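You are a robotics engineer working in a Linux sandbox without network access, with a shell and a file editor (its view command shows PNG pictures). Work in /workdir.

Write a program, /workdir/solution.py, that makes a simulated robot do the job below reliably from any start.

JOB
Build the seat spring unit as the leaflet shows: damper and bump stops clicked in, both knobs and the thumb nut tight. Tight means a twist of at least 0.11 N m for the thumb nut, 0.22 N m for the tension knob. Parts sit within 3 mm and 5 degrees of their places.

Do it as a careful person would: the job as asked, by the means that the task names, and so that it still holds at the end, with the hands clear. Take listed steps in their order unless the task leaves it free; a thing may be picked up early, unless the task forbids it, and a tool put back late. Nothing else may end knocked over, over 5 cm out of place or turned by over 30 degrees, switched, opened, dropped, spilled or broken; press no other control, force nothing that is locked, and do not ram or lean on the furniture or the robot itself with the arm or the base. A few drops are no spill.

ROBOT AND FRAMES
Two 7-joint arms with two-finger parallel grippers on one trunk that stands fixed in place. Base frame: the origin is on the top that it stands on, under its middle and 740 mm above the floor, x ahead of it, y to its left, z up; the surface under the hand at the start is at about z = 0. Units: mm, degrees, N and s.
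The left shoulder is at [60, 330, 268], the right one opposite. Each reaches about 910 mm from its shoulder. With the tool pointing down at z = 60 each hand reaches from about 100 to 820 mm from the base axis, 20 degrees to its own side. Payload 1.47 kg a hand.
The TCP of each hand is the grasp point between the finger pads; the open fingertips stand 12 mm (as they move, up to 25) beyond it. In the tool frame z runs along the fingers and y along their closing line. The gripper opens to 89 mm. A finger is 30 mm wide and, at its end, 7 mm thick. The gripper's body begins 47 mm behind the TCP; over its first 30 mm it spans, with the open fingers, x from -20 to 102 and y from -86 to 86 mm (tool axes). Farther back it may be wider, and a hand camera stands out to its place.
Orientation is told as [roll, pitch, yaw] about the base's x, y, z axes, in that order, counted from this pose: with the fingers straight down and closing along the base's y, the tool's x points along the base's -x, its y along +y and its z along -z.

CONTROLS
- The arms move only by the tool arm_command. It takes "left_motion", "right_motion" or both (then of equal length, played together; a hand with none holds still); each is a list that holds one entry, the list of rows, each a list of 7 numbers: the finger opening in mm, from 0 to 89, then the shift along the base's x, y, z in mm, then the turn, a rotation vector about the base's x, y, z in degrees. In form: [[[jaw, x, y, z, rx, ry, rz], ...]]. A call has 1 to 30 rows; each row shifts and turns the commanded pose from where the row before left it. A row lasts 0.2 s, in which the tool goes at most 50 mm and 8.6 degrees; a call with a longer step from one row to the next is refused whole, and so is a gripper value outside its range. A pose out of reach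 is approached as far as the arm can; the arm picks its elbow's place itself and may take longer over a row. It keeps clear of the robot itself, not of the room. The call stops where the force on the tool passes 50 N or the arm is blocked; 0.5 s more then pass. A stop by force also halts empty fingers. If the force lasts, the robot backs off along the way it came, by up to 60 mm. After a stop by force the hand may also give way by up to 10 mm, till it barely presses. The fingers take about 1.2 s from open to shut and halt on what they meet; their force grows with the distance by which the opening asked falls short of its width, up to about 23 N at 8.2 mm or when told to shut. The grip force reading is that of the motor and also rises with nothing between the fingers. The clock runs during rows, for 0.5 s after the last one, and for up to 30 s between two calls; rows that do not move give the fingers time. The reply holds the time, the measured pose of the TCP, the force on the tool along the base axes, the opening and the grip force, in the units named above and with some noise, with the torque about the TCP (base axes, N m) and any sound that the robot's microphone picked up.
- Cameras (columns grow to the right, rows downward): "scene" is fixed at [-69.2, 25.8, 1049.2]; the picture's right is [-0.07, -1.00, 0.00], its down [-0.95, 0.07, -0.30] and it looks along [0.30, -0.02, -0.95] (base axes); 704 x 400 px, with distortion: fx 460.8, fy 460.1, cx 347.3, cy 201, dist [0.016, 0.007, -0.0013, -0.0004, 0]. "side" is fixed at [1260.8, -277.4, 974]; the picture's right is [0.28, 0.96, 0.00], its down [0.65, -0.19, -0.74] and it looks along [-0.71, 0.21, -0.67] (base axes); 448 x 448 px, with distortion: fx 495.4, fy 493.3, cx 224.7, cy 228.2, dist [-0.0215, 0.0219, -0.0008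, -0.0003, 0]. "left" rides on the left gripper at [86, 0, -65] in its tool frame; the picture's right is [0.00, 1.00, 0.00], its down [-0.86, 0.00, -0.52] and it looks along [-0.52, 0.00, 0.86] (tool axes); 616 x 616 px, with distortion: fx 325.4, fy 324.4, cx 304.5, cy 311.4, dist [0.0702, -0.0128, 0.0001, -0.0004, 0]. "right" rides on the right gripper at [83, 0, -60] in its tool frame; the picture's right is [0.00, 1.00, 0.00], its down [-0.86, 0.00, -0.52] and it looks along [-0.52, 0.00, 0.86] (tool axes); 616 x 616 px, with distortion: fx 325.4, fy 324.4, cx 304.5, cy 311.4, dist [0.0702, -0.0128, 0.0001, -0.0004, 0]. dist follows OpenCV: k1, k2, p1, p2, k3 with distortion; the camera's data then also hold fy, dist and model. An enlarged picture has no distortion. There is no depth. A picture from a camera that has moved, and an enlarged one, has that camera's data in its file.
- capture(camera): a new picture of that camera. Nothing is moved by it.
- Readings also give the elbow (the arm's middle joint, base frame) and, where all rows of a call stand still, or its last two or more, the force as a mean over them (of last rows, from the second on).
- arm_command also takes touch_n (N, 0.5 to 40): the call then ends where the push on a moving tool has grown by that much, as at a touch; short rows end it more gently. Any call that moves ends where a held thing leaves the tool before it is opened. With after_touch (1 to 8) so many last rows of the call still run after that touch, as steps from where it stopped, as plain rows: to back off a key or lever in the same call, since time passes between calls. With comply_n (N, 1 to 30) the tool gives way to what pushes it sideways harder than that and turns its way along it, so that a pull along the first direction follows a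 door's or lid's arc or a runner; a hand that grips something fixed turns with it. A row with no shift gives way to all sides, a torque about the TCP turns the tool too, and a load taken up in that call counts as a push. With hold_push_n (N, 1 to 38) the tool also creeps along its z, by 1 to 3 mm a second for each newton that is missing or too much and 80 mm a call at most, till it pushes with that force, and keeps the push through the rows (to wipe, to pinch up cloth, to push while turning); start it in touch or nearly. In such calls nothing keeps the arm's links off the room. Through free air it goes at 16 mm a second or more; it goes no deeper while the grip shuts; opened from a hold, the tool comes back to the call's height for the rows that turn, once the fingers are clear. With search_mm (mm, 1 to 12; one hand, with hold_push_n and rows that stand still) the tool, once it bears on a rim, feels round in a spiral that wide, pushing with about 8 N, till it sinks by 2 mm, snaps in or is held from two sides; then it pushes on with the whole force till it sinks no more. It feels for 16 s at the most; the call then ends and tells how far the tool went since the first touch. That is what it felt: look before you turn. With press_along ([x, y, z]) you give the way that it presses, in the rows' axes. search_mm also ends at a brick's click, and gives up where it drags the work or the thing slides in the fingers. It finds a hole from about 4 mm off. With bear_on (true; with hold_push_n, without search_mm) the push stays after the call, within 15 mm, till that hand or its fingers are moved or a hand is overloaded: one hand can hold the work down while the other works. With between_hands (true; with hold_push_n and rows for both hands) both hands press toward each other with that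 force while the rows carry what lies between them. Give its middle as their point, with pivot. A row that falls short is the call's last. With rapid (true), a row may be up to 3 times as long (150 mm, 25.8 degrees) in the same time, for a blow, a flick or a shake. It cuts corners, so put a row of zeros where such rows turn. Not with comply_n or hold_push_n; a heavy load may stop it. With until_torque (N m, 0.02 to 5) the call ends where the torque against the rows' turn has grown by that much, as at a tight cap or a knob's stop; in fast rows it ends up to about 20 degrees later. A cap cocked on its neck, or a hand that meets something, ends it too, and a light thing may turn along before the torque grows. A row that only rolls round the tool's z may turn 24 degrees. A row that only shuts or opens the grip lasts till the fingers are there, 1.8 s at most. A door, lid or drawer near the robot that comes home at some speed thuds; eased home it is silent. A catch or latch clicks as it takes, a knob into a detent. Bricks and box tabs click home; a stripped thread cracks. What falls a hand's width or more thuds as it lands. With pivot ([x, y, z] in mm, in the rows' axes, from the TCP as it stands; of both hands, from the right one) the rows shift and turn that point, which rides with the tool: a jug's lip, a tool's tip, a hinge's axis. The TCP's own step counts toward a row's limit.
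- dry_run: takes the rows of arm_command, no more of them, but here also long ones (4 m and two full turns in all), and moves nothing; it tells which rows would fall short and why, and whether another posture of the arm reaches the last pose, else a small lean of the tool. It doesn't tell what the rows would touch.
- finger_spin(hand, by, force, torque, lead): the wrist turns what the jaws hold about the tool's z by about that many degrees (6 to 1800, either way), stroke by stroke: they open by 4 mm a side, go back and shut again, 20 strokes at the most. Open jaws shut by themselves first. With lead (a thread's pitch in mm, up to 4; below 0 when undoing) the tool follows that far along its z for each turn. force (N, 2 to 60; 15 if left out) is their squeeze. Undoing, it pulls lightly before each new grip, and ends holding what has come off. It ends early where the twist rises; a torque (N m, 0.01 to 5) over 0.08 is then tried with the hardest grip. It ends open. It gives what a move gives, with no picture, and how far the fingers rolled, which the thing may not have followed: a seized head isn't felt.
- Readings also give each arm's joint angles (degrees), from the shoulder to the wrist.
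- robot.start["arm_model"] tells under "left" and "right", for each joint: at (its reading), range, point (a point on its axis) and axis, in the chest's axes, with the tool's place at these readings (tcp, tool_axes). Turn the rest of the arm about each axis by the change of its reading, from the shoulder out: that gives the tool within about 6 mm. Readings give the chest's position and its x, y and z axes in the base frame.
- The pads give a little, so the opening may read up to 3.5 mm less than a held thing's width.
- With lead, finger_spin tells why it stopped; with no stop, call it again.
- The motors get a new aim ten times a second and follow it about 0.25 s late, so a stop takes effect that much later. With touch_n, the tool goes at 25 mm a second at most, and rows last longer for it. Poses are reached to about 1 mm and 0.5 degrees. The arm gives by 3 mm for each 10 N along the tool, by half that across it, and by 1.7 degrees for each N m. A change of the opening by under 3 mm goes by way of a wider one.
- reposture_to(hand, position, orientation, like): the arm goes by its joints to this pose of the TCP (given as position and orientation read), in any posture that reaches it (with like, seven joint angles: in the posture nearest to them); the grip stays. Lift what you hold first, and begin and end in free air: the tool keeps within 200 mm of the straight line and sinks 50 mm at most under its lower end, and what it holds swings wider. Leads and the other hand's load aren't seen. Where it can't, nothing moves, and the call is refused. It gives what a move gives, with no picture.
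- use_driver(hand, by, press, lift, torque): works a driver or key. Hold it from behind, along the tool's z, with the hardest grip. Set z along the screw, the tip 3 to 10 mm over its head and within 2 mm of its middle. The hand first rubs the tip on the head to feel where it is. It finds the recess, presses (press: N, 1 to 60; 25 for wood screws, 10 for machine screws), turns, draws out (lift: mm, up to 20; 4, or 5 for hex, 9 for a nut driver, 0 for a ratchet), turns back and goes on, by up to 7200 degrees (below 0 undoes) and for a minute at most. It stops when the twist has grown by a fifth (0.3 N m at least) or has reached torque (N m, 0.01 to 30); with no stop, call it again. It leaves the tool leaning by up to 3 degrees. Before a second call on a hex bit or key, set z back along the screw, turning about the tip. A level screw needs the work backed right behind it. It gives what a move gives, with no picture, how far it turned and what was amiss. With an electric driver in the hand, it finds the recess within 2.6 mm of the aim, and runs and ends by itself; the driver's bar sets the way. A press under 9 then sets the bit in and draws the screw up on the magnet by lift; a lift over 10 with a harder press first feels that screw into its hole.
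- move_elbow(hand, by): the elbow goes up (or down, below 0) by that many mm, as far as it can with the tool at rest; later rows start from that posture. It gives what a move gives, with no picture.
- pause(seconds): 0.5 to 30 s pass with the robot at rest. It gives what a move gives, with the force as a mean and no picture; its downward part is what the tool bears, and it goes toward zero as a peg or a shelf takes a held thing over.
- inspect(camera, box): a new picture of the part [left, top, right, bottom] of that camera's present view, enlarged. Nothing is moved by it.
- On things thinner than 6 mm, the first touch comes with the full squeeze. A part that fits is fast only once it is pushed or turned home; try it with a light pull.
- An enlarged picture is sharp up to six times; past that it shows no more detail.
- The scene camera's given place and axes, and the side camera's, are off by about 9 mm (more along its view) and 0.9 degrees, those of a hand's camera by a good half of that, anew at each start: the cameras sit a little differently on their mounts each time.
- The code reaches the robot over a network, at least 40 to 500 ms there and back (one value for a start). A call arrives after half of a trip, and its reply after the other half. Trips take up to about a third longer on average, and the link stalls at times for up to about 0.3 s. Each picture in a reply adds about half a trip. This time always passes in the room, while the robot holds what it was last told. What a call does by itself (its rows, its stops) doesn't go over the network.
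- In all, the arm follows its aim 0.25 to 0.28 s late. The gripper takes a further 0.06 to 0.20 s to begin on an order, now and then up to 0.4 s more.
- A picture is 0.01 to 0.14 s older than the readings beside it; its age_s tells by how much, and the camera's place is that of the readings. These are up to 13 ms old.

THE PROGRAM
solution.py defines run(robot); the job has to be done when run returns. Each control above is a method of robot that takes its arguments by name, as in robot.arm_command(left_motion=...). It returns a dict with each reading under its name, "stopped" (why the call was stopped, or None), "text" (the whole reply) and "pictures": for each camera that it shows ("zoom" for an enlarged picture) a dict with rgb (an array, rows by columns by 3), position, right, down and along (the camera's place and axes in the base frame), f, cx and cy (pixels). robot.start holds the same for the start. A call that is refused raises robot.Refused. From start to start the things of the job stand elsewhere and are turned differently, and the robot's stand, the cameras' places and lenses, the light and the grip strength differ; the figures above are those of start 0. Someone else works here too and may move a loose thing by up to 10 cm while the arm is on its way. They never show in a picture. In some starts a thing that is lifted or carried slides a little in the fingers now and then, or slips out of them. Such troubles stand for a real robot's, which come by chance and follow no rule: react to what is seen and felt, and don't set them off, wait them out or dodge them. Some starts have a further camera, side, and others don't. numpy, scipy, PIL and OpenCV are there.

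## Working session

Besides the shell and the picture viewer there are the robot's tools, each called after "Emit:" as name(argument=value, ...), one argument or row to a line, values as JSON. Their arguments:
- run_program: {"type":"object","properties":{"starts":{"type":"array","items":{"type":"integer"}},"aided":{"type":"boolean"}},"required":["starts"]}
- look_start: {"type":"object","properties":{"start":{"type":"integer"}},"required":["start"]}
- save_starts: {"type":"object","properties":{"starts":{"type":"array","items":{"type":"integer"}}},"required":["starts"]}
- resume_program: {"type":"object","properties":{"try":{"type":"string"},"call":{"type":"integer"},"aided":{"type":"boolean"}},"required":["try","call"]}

Start 0 reads:
clock: 0.0
left_position: [428.0, 176.0, 307.3]
left_orientation: [0.0, 0.0, 0.0]
left_ft_force: [-0.2, -0.9, -0.2]
left_torque: [0.04, -0.03, -0.02]
left_width: 88.7
left_finger_force: 0.1
left_joint angles: [39.5, -16.2, -14.6, 120.0, -4.2, 75.7, -153.6]
left_elbow: [44.9, 363.0, 564.3]
right_position: [424.8, -183.7, 272.0]
right_orientation: [0.0, 0.0, 0.0]
right_ft_force: [0.1, 0.1, -0.1]
right_torque: [0.03, -0.02, -0.01]
right_width: 89.0
right_finger_force: 0.1
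right_joint angles: [81.6, -27.4, -50.3, 125.4, -21.6, 74.1, -139.1]
right_elbow: [83.3, -440.7, 546.1]
chest position: [0.0, 0.1, 268.0]
chest axes: [[1.0, -0.0002, 0.0], [0.0002, 1.0, 0.0], [0.0, 0.0, 1.0]]
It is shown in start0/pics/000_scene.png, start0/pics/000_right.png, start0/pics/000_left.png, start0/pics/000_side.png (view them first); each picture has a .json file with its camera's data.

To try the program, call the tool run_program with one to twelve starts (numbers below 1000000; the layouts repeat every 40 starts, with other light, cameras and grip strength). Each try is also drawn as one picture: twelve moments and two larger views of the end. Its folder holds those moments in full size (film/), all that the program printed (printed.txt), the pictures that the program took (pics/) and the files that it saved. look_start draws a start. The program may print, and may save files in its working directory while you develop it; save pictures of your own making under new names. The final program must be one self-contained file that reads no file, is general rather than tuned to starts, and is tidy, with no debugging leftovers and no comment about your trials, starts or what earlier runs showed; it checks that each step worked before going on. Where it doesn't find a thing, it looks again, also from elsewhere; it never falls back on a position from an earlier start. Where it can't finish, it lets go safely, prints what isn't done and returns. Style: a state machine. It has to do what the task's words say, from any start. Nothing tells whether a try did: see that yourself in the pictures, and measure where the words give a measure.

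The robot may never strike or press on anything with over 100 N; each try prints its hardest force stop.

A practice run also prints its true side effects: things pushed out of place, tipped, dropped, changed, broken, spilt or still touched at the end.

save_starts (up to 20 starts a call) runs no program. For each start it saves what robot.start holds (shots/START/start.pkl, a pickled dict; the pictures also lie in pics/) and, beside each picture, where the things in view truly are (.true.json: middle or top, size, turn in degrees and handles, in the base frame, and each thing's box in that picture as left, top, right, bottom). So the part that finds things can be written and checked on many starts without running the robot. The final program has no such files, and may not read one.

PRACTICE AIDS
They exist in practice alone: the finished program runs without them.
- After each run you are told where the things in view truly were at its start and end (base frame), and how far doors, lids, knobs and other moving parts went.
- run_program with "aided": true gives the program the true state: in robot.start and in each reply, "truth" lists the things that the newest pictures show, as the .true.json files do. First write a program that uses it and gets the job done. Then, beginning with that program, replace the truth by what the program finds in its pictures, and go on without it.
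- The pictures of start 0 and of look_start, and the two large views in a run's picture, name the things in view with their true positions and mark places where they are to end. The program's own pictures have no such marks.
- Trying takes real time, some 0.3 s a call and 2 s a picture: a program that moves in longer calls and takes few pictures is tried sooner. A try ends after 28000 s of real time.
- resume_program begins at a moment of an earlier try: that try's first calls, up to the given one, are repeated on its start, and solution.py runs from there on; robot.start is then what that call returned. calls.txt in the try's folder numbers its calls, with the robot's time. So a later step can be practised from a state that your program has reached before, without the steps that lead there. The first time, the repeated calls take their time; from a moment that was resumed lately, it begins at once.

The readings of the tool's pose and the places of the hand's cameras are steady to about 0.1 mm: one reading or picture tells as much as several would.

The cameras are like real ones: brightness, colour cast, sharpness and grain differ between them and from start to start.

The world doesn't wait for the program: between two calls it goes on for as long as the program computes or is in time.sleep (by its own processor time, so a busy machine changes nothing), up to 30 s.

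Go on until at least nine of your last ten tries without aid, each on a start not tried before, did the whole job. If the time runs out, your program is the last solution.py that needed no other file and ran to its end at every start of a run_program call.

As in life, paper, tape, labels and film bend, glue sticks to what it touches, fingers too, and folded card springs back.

```bash
cd /workdir; ls -laR . | head -60; cat start0/pics/*.json
```

```text
.:
total 16
drwxr-xr-x  4 agent agent 4096 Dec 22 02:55 .
drwxr-xr-x 22 root  root  4096 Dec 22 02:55 ..
drwxr-xr-x  2 agent agent 4096 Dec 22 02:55 pics
drwxr-xr-x  3 agent agent 4096 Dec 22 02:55 start0

./pics:
total 8
drwxr-xr-x 2 agent agent 4096 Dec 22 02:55 .
drwxr-xr-x 4 agent agent 4096 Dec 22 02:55 ..

./start0:
total 12
drwxr-xr-x 3 agent agent 4096 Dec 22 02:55 .
drwxr-xr-x 4 agent agent 4096 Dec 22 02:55 ..
drwxr-xr-x 2 agent agent 4096 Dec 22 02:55 pics

./start0/pics:
total 1544
drwxr-xr-x 2 agent agent   4096 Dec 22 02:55 .
drwxr-xr-x 3 agent agent   4096 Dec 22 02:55 ..
-rw-r--r-- 1 agent agent    272 Jan  1  1970 000_left.json
-rw-r--r-- 1 agent agent 450348 Jan  1  1970 000_left.png
-rw-r--r-- 1 agent agent    273 Jan  1  1970 000_right.json
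-rw-r--r-- 1 agent agent 453096 Jan  1  1970 000_right.png
-rw-r--r-- 1 agent agent    273 Jan  1  1970 000_scene.json
-rw-r--r-- 1 agent agent 358311 Jan  1  1970 000_scene.png
-rw-r--r-- 1 agent agent    275 Jan  1  1970 000_side.json
-rw-r--r-- 1 agent agent 289573 Jan  1  1970 000_side.png
{"position": [341.9, 175.2, 372.7], "right": [-0.0004, 1.0, -0.001], "down": [0.8561, 0.0008, 0.5168], "along": [0.5168, -0.0006, -0.8561], "f": 325.4, "cx": 304.5, "cy": 311.4, "fy": 324.4, "dist": [0.0702, -0.0128, 0.0001, -0.0004, 0], "model": "radial", "age_s": 0.033}{"position": [342.0, -184.1, 331.9], "right": [-0.0006, 1.0, -0.001], "down": [0.8559, 0.0011, 0.5171], "along": [0.5171, -0.0005, -0.8559], "f": 325.4, "cx": 304.5, "cy": 311.4, "fy": 324.4, "dist": [0.0702, -0.0128, 0.0001, -0.0004, 0], "model": "radial", "age_s": 0.045}{"position": [-69.2, 25.8, 1049.2], "right": [-0.0682, -0.9977, 0.0], "down": [-0.9527, 0.0651, -0.2969], "along": [0.2962, -0.0202, -0.9549], "f": 460.8, "cx": 347.3, "cy": 201.0, "fy": 460.1, "dist": [0.016, 0.007, -0.0013, -0.0004, 0], "model": "radial", "age_s": 0.099}{"position": [1260.8, -277.4, 974.0], "right": [0.2827, 0.9592, 0.0], "down": [0.6466, -0.1905, -0.7386], "along": [-0.7085, 0.2088, -0.6741], "f": 495.4, "cx": 224.7, "cy": 228.2, "fy": 493.3, "dist": [-0.0215, 0.0219, -0.0008, -0.0003, 0], "model": "radial", "age_s": 0.08}
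```

View /workdir/start0/pics/000_scene.png

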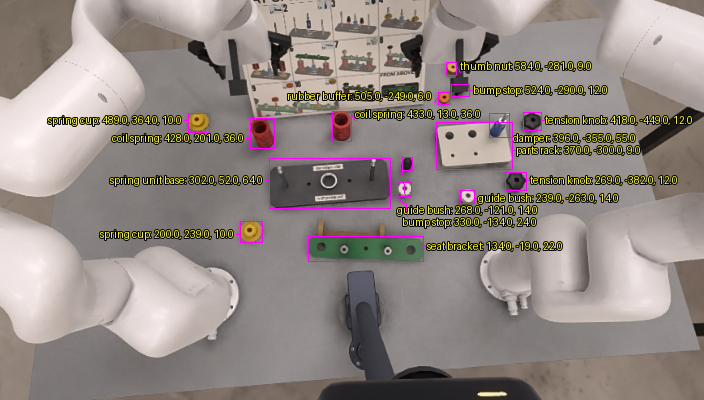

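View /workdir/start0/pics/000_right.png

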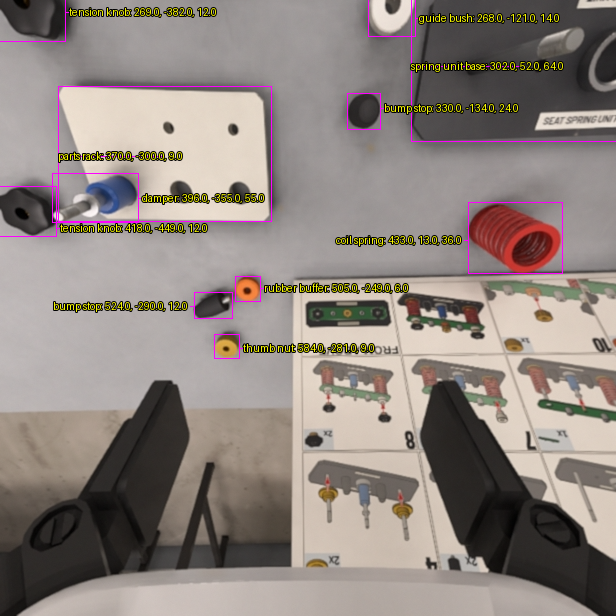

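View /workdir/start0/pics/000_left.png

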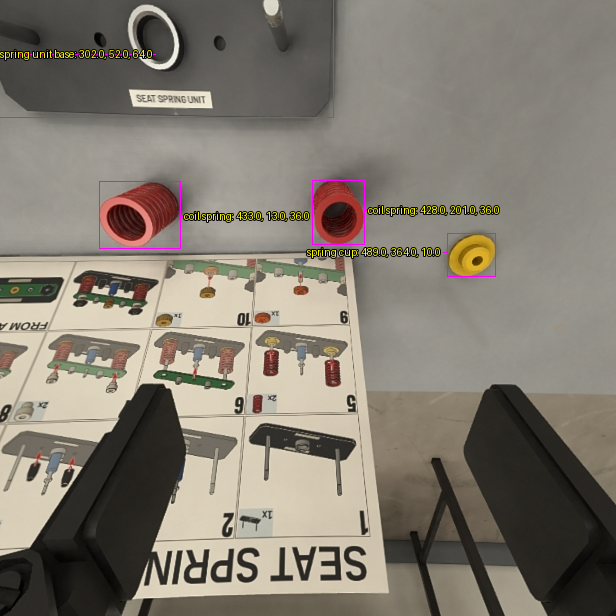

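View /workdir/start0/pics/000_side.png

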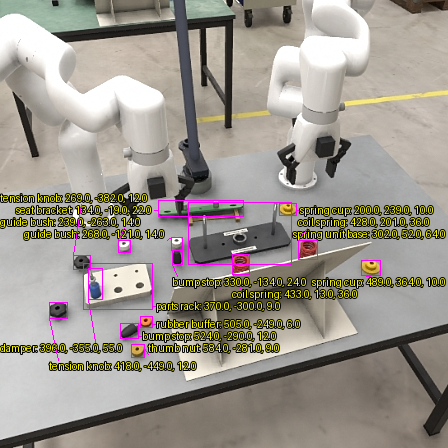

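Emit:
save_starts(
  starts=[0,1,2,3,4,5,6,7,8,9,10,11,12,13,14,15,16,17,18,19],
)

```text
shots/0: start.pkl, pics/000_scene.true.json, pics/000_right.true.json, pics/000_left.true.json, pics/000_side.true.json
shots/1: start.pkl, pics/000_scene.true.json, pics/000_right.true.json, pics/000_left.true.json, pics/000_side.true.json
shots/2: start.pkl, pics/000_scene.true.json, pics/000_right.true.json, pics/000_left.true.json, pics/000_side.true.json
shots/3: start.pkl, pics/000_scene.true.json, pics/000_right.true.json, pics/000_left.true.json, pics/000_side.true.json
shots/4: start.pkl, pics/000_scene.true.json, pics/000_right.true.json, pics/000_left.true.json, pics/000_side.true.json
shots/5: start.pkl, pics/000_scene.true.json, pics/000_right.true.json, pics/000_left.true.json, pics/000_side.true.json
shots/6: start.pkl, pics/000_scene.true.json, pics/000_right.true.json, pics/000_left.true.json, pics/000_side.true.json
shots/7: start.pkl, pics/000_scene.true.json, pics/000_right.true.json, pics/000_left.true.json, pics/000_side.true.json
shots/8: start.pkl, pics/000_scene.true.json, pics/000_right.true.json, pics/000_left.true.json, pics/000_side.true.json
shots/9: start.pkl, pics/000_scene.true.json, pics/000_right.true.json, pics/000_left.true.json, pics/000_side.true.json
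shots/10: start.pkl, pics/000_scene.true.json, pics/000_right.true.json, pics/000_left.true.json, pics/000_side.true.json
shots/11: start.pkl, pics/000_scene.true.json, pics/000_right.true.json, pics/000_left.true.json, pics/000_side.true.json
shots/12: start.pkl, pics/000_scene.true.json, pics/000_right.true.json, pics/000_left.true.json, pics/000_side.true.json
shots/13: start.pkl, pics/000_scene.true.json, pics/000_right.true.json, pics/000_left.true.json, pics/000_side.true.json
shots/14: start.pkl, pics/000_scene.true.json, pics/000_right.true.json, pics/000_left.true.json, pics/000_side.true.json
shots/15: start.pkl, pics/000_scene.true.json, pics/000_right.true.json, pics/000_left.true.json, pics/000_side.true.json
shots/16: start.pkl, pics/000_scene.true.json, pics/000_right.true.json, pics/000_left.true.json, pics/000_side.true.json
shots/17: start.pkl, pics/000_scene.true.json, pics/000_right.true.json, pics/000_left.true.json, pics/000_side.true.json
shots/18: start.pkl, pics/000_scene.true.json, pics/000_right.true.json, pics/000_left.true.json, pics/000_side.true.json
shots/19: start.pkl, pics/000_scene.true.json, pics/000_right.true.json, pics/000_left.true.json, pics/000_side.true.json
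```

```bash
cd /workdir; ls -R shots | head -40; cat shots/0/pics/*scene.true.json; nproc; free -g; python3 -V; python3 -c "import cv2, scipy, numpy; print(cv2.__version__, scipy.__version__, numpy.__version__)"; pip list 2>/dev/null
```

```text
shots:
0
1
10
11
12
13
14
15
16
17
18
19
2
3
4
5
6
7
8
9

shots/0:
pics
start.pkl

shots/0/pics:
000_left.json
000_left.png
000_left.true.json
000_right.json
000_right.png
000_right.true.json
000_scene.json
000_scene.png
000_scene.true.json
000_side.json
000_side.png
000_side.true.json

{"time_s": 0.0, "things": [{"name": "spring unit base", "centre": [302.0, 52.0, 64.0], "size": [280.0, 100.0, 127.0], "yaw": 90.0, "tilt": 0, "foot_top_z": [0.0, 127.0], "box": [269, 158, 390, 208]}, {"name": "seat bracket", "centre": [134.0, -19.0, 22.0], "size": [256.0, 48.0, 24.0], "yaw": 83.0, "tilt": 24, "foot_top_z": [0.0, 45.0], "box": [308, 236, 423, 261]}, {"name": "rubber buffer", "centre": [505.0, -249.0, 6.0], "size": [28.0, 27.0, 12.0], "yaw": 134.0, "tilt": 0, "foot_top_z": [0.0, 12.0], "box": [438, 92, 449, 104]}, {"name": "spring cup", "centre": [200.0, 239.0, 10.0], "size": [50.0, 50.0, 19.0], "yaw": 157.0, "tilt": 0, "foot_top_z": [0.0, 19.0], "box": [240, 221, 262, 242]}, {"name": "coil spring", "centre": [428.0, 201.0, 36.0], "size": [44.0, 44.0, 72.0], "yaw": 98.0, "tilt": 0, "foot_top_z": [0.0, 72.0], "box": [250, 118, 274, 148]}, {"name": "guide bush", "centre": [268.0, -121.0, 14.0], "size": [30.0, 29.0, 28.0], "yaw": 3.0, "tilt": 0, "foot_top_z": [0.0, 28.0], "box": [397, 182, 411, 196]}, {"name": "spring cup", "centre": [489.0, 364.0, 10.0], "size": [50.0, 50.0, 19.0], "yaw": 79.0, "tilt": 0, "foot_top_z": [0.0, 19.0], "box": [188, 113, 209, 132]}, {"name": "coil spring", "centre": [433.0, 13.0, 36.0], "size": [44.0, 44.0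, 72.0], "yaw": -11.0, "tilt": 0, "foot_top_z": [0.0, 72.0], "box": [332, 111, 351, 141]}, {"name": "guide bush", "centre": [239.0, -263.0, 14.0], "size": [30.0, 29.0, 28.0], "yaw": 116.0, "tilt": 0, "foot_top_z": [0.0, 28.0], "box": [460, 190, 474, 203]}, {"name": "damper", "centre": [396.0, -355.0, 55.0], "size": [26.0, 26.0, 110.0], "yaw": -90.0, "tilt": 0, "foot_top_z": [0.0, 110.0], "box": [489, 113, 509, 137]}, {"name": "thumb nut", "centre": [584.0, -281.0, 9.0], "size": [28.0, 28.0, 17.0], "yaw": -35.0, "tilt": 0, "foot_top_z": [0.0, 17.0], "box": [446, 62, 456, 75]}, {"name": "bump stop", "centre": [330.0, -134.0, 24.0], "size": [24.0, 24.0, 47.0], "yaw": 73.0, "tilt": 0, "foot_top_z": [0.0, 47.0], "box": [402, 157, 412, 170]}, {"name": "tension knob", "centre": [418.0, -449.0, 12.0], "size": [39.0, 45.0, 23.0], "yaw": -94.0, "tilt": 0, "foot_top_z": [0.0, 23.0], "box": [523, 112, 541, 130]}, {"name": "bump stop", "centre": [524.0, -290.0, 12.0], "size": [24.0, 24.0, 47.0], "yaw": 25.0, "tilt": 90, "foot_top_z": [-3.0, 26.0], "box": [451, 84, 469, 96]}, {"name": "tension knob", "centre": [269.0, -382.0, 12.0], "size": [39.0, 45.0, 23.0], "yaw": -65.0, "tilt": 0, "foot_top_z": [0.0, 23.0], "box": [505, 172, 526, 190]}, {"name": "parts rack", "centre": [370.0, -300.0, 9.0], "size": [164.0, 104.0, 18.0], "yaw": -90.0, "tilt": 0, "foot_top_z": [0.0, 18.0], "box": [436, 122, 512, 169]}]}2
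               total        used        free      shared  buff/cache   available
Mem:               3           0           3           0           0           3
Swap:              0           0           0
Python 3.13.15
4.12.0 1.16.1 2.3.5
```

Emit:
save_starts(
  starts=[20,21,22,23,24,25,26,27,28,29,30,31,32,33,34,35,36,37,38,39],
)

```text
shots/20: start.pkl, pics/000_scene.true.json, pics/000_right.true.json, pics/000_left.true.json, pics/000_side.true.json
shots/21: start.pkl, pics/000_scene.true.json, pics/000_right.true.json, pics/000_left.true.json, pics/000_side.true.json
shots/22: start.pkl, pics/000_scene.true.json, pics/000_right.true.json, pics/000_left.true.json, pics/000_side.true.json
shots/23: start.pkl, pics/000_scene.true.json, pics/000_right.true.json, pics/000_left.true.json, pics/000_side.true.json
shots/24: start.pkl, pics/000_scene.true.json, pics/000_right.true.json, pics/000_left.true.json, pics/000_side.true.json
shots/25: start.pkl, pics/000_scene.true.json, pics/000_right.true.json, pics/000_left.true.json, pics/000_side.true.json
shots/26: start.pkl, pics/000_scene.true.json, pics/000_right.true.json, pics/000_left.true.json, pics/000_side.true.json
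shots/27: start.pkl, pics/000_scene.true.json, pics/000_right.true.json, pics/000_left.true.json, pics/000_side.true.json
shots/28: start.pkl, pics/000_scene.true.json, pics/000_right.true.json, pics/000_left.true.json, pics/000_side.true.json
shots/29: start.pkl, pics/000_scene.true.json, pics/000_right.true.json, pics/000_left.true.json, pics/000_side.true.json
shots/30: start.pkl, pics/000_scene.true.json, pics/000_right.true.json, pics/000_left.true.json, pics/000_side.true.json
shots/31: start.pkl, pics/000_scene.true.json, pics/000_right.true.json, pics/000_left.true.json, pics/000_side.true.json
shots/32: start.pkl, pics/000_scene.true.json, pics/000_right.true.json, pics/000_left.true.json, pics/000_side.true.json
shots/33: start.pkl, pics/000_scene.true.json, pics/000_right.true.json, pics/000_left.true.json, pics/000_side.true.json
shots/34: start.pkl, pics/000_scene.true.json, pics/000_right.true.json, pics/000_left.true.json, pics/000_side.true.json
shots/35: start.pkl, pics/000_scene.true.json, pics/000_right.true.json, pics/000_left.true.json, pics/000_side.true.json
shots/36: start.pkl, pics/000_scene.true.json, pics/000_right.true.json, pics/000_left.true.json, pics/000_side.true.json
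shots/37: start.pkl, pics/000_scene.true.json, pics/000_right.true.json, pics/000_left.true.json, pics/000_side.true.json
shots/38: start.pkl, pics/000_scene.true.json, pics/000_right.true.json, pics/000_left.true.json, pics/000_side.true.json
shots/39: start.pkl, pics/000_scene.true.json, pics/000_right.true.json, pics/000_left.true.json, pics/000_side.true.json
```

View /workdir/pics/scenes0.png

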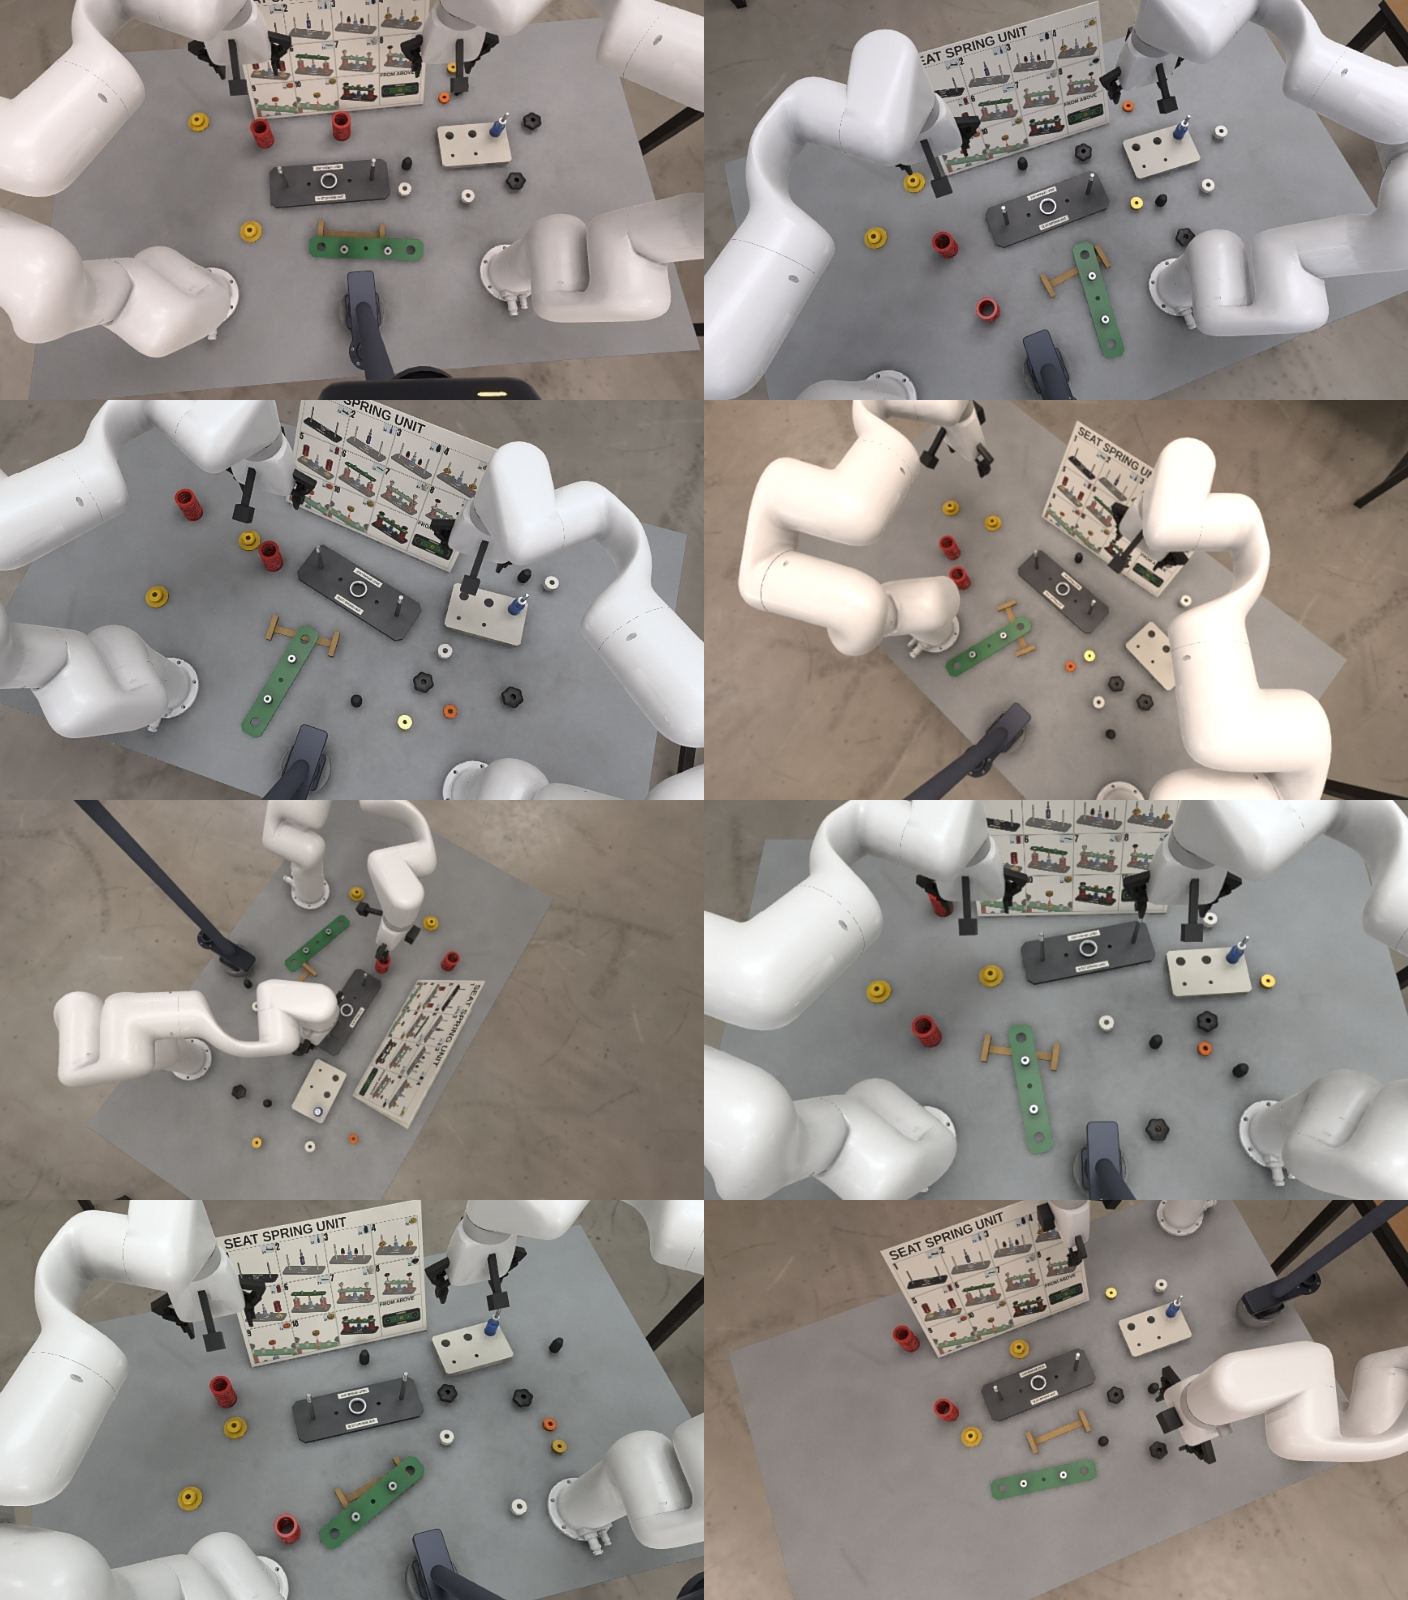

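View /workdir/pics/scenes1.png

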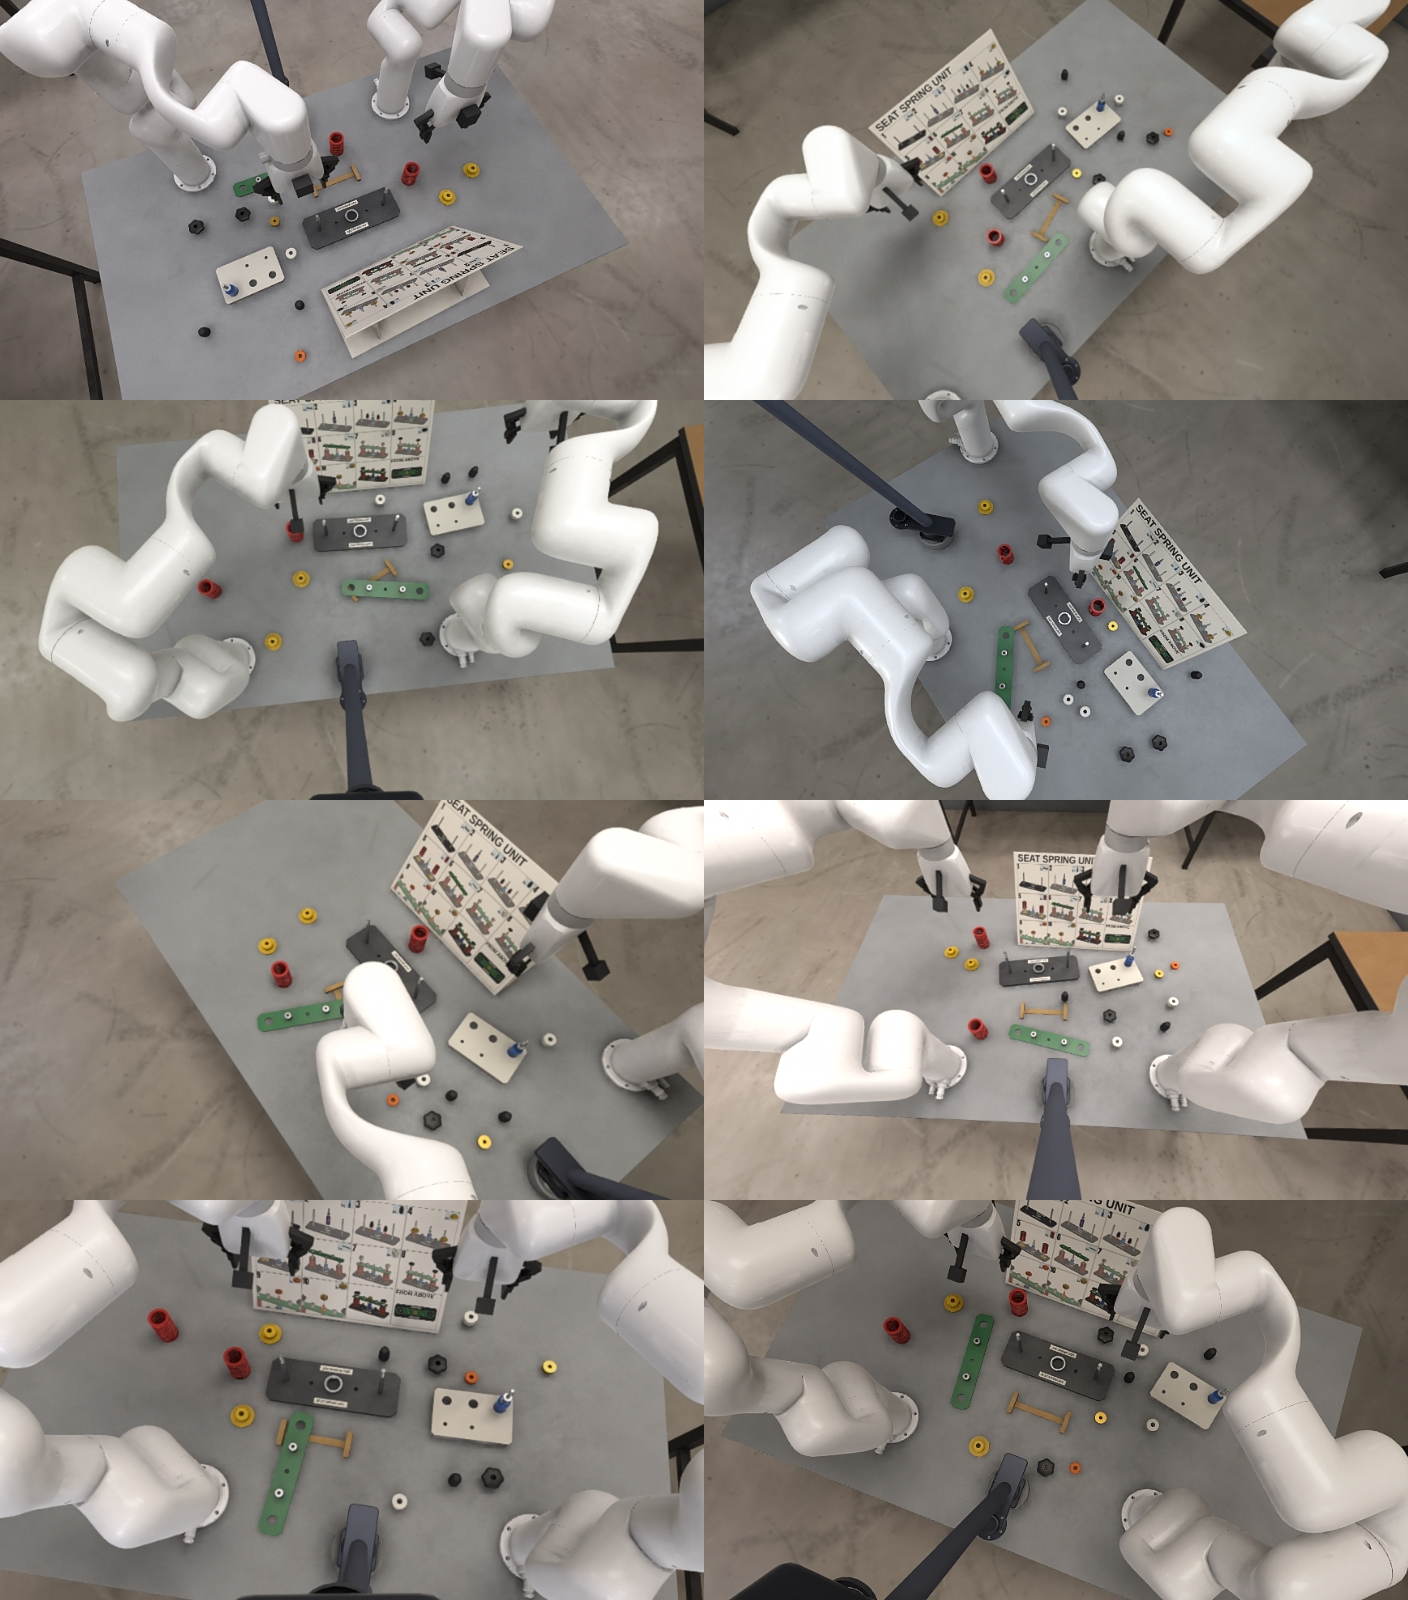

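```bash
cd /workdir; python3 - <<'E'
import json,glob,pickle,collections
import numpy as np
D=collections.defaultdict(list)
for s in range(40):
    T={}
    for f in glob.glob(f'shots/{s}/pics/*.true.json'):
        for t in json.load(open(f))['things']:
            T[(t['name'],tuple(t['centre']))]=t
    c=collections.Counter(k[0] for k in T)
    st=pickle.load(open(f'shots/{s}/start.pkl','rb'))
    print(s,len(T),'side' in st['pictures'],[ (t['name'],t['tilt']) for t in T.values() if t['tilt']], [(t['name'][:6],t['centre'][:2],t['yaw']) for t in T.values() if t['name'] in('spring unit base','seat bracket','parts rack')])
    for t in T.values(): D[t['name']].append(t)
for n,l in D.items():
    c=np.array([t['centre'] for t in l]); print(n,len(l),c.min(0),c.max(0),set(tuple(t['size']) for t in l), set(k for t in l for k in t))
E
```

```text
0 16 True [('seat bracket', 24), ('bump stop', 90)] [('spring', [302.0, 52.0], 90.0), ('seat b', [134.0, -19.0], 83.0), ('parts ', [370.0, -300.0], -90.0)]
1 16 True [('seat bracket', 1)] [('spring', [331.0, -127.0], 91.0), ('seat b', [99.0, -155.0], 174.0), ('parts ', [369.0, -433.0], -93.0)]
2 16 True [('seat bracket', 1)] [('spring', [389.0, 19.0], 75.0), ('seat b', [150.0, 112.0], -11.0), ('parts ', [424.0, -261.0], -88.0)]
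3 16 True [('seat bracket', 1)] [('spring', [380.0, 150.0], -90.0), ('seat b', [126.0, 191.0], 165.0)]
4 16 True [] [('spring', [380.0, 50.0], -90.0), ('seat b', [178.0, 192.0], 74.0), ('parts ', [442.0, -201.0], -85.0)]
5 16 True [('seat bracket', 1)] [('spring', [449.0, 2.0], 101.0), ('seat b', [158.0, 128.0], -170.0)]
6 16 True [('seat bracket', 14)] [('spring', [380.0, 50.0], -90.0), ('seat b', [168.0, 70.0], 116.0), ('parts ', [466.0, -244.0], -87.0)]
7 16 True [] [('spring', [600.0, -30.0], 180.0), ('seat b', [677.0, 193.0], -10.0)]
8 16 True [] [('spring', [380.0, 50.0], -90.0), ('seat b', [165.0, -113.0], 89.0)]
9 16 True [] [('spring', [380.0, -300.0], -90.0), ('seat b', [169.0, -124.0], 94.0)]
10 16 True [] [('spring', [396.0, -74.0], 87.0), ('seat b', [215.0, -128.0], 81.0), ('parts ', [421.0, -359.0], -84.0)]
11 16 True [('seat bracket', 4)] [('spring', [446.0, -191.0], -45.0), ('seat b', [296.0, -374.0], -81.0)]
12 16 True [('seat bracket', 1)] [('spring', [600.0, -30.0], 180.0), ('seat b', [628.0, 214.0], -116.0)]
13 16 True [] [('spring', [406.0, 76.0], -81.0), ('seat b', [155.0, 29.0], -102.0), ('parts ', [397.0, -190.0], -72.0)]
14 16 True [('seat bracket', 1)] [('spring', [330.0, 100.0], -90.0), ('seat b', [134.0, 163.0], 174.0), ('parts ', [306.0, -196.0], -89.0)]
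15 16 True [] [('spring', [330.0, 0.0], -90.0), ('seat b', [265.0, 206.0], -173.0)]
16 16 True [] [('spring', [472.0, 32.0], 90.0), ('seat b', [196.0, 146.0], 94.0), ('parts ', [401.0, -242.0], -91.0)]
17 16 True [] [('spring', [380.0, 50.0], -90.0), ('seat b', [153.0, -27.0], -102.0)]
18 16 True [('seat bracket', 5)] [('spring', [454.0, -137.0], -34.0), ('seat b', [344.0, -415.0], -158.0)]
19 16 True [('seat bracket', 3)] [('spring', [383.0, -131.0], 131.0), ('seat b', [299.0, -381.0], -88.0)]
20 16 True [('seat bracket', 7), ('guide bush', 90)] [('spring', [432.0, -59.0], 99.0), ('seat b', [187.0, -97.0], -13.0)]
21 16 True [] [('spring', [330.0, 0.0], -90.0), ('seat b', [210.0, -5.0], -82.0)]
22 16 True [] [('spring', [550.0, -80.0], 180.0), ('seat b', [749.0, 138.0], -25.0), ('parts ', [264.0, -97.0], 175.0)]
23 16 True [('seat bracket', 4)] [('spring', [380.0, -50.0], -90.0), ('seat b', [181.0, -22.0], -112.0), ('parts ', [436.0, -333.0], -82.0)]
24 16 True [] [('spring', [380.0, 50.0], -90.0), ('seat b', [229.0, 305.0], 78.0), ('parts ', [420.0, -250.0], -90.0)]
25 16 True [] [('spring', [380.0, -200.0], -90.0), ('seat b', [264.0, -241.0], -97.0)]
26 16 True [] [('spring', [414.0, 66.0], -91.0), ('seat b', [256.0, 48.0], 81.0), ('parts ', [456.0, -172.0], -91.0)]
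27 16 True [('seat bracket', 13)] [('spring', [380.0, -50.0], -90.0), ('seat b', [143.0, -120.0], -5.0), ('parts ', [402.0, -345.0], -91.0)]
28 16 True [('seat bracket', 2), ('guide bush', 90)] [('spring', [360.0, 177.0], 92.0), ('seat b', [188.0, 154.0], -73.0)]
29 16 True [('seat bracket', 1)] [('spring', [397.0, 159.0], -89.0), ('seat b', [169.0, 174.0], -155.0)]
30 16 True [('seat bracket', 3)] [('spring', [380.0, 150.0], -90.0), ('seat b', [137.0, 145.0], 178.0)]
31 16 True [('seat bracket', 1)] [('spring', [380.0, -50.0], -90.0), ('seat b', [171.0, -47.0], 43.0)]
32 16 True [] [('spring', [259.0, 95.0], -91.0), ('seat b', [104.0, -115.0], -13.0), ('parts ', [319.0, -222.0], -102.0)]
33 16 True [('seat bracket', 10)] [('spring', [412.0, -26.0], 108.0), ('seat b', [169.0, 26.0], -71.0), ('parts ', [427.0, -337.0], -94.0)]
34 16 True [('guide bush', 68)] [('spring', [460.0, -201.0], -89.0), ('seat b', [245.0, -116.0], 57.0)]
35 16 True [] [('spring', [380.0, 50.0], -90.0), ('seat b', [279.0, 154.0], -89.0)]
36 16 True [] [('spring', [380.0, 50.0], -90.0), ('seat b', [197.0, 189.0], -103.0), ('parts ', [430.0, -215.0], -76.0)]
37 16 True [('seat bracket', 16)] [('spring', [380.0, -50.0], -90.0), ('seat b', [157.0, 63.0], 118.0)]
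38 16 True [('seat bracket', 18)] [('spring', [350.0, -67.0], 89.0), ('seat b', [194.0, 72.0], -75.0)]
39 16 True [] [('spring', [550.0, -80.0], 180.0), ('seat b', [554.0, 36.0], 175.0)]
spring unit base 40 [ 259. -300.   64.] [600. 177.  64.] {(280.0, 100.0, 127.0)} {'box', 'yaw', 'foot_top_z', 'name', 'tilt', 'centre', 'size'}
seat bracket 40 [  99. -415.   12.] [749. 305.  24.] {(256.0, 48.0, 24.0)} {'box', 'yaw', 'foot_top_z', 'name', 'tilt', 'centre', 'size'}
rubber buffer 39 [ 103. -746.    6.] [837. 176.   6.] {(28.0, 27.0, 12.0)} {'box', 'yaw', 'foot_top_z', 'name', 'tilt', 'centre', 'size'}
spring cup 80 [  70. -276.   10.] [868. 578.  10.] {(50.0, 50.0, 19.0)} {'box', 'yaw', 'foot_top_z', 'name', 'tilt', 'centre', 'size'}
coil spring 80 [  57. -300.   36.] [863. 493.  36.] {(44.0, 44.0, 72.0)} {'box', 'yaw', 'foot_top_z', 'name', 'tilt', 'centre', 'size'}
guide bush 80 [  55. -709.   13.] [774. 226.  14.] {(30.0, 29.0, 28.0)} {'box', 'yaw', 'foot_top_z', 'name', 'tilt', 'centre', 'size'}
damper 40 [ 173. -641.   55.] [744. -75.  55.] {(26.0, 26.0, 110.0)} {'box', 'yaw', 'foot_top_z', 'name', 'tilt', 'centre', 'size'}
thumb nut 40 [  75. -494.    9.] [834.  71.   9.] {(28.0, 28.0, 17.0)} {'box', 'yaw', 'foot_top_z', 'name', 'tilt', 'centre', 'size'}
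bump stop 80 [  73. -644.   12.] [860. 180.  24.] {(24.0, 24.0, 47.0)} {'box', 'yaw', 'foot_top_z', 'name', 'tilt', 'centre', 'size'}
tension knob 80 [  57. -687.   12.] [780. 234.  12.] {(39.0, 45.0, 23.0)} {'box', 'yaw', 'foot_top_z', 'name', 'tilt', 'centre', 'size'}
parts rack 17 [ 264. -433.    9.] [466. -97.   9.] {(164.0, 104.0, 18.0)} {'box', 'yaw', 'foot_top_z', 'name', 'tilt', 'centre', 'size'}
leaflet 16 [ 547. -345.  133.] [682. 156. 133.] {(420.0, 193.0, 265.0)} {'box', 'yaw', 'foot_top_z', 'name', 'tilt', 'centre', 'size'}
bracket rest 8 [ 227. -316.    6.] [579. 146.   6.] {(152.0, 56.0, 12.0)} {'box', 'yaw', 'foot_top_z', 'name', 'tilt', 'centre', 'size'}
```

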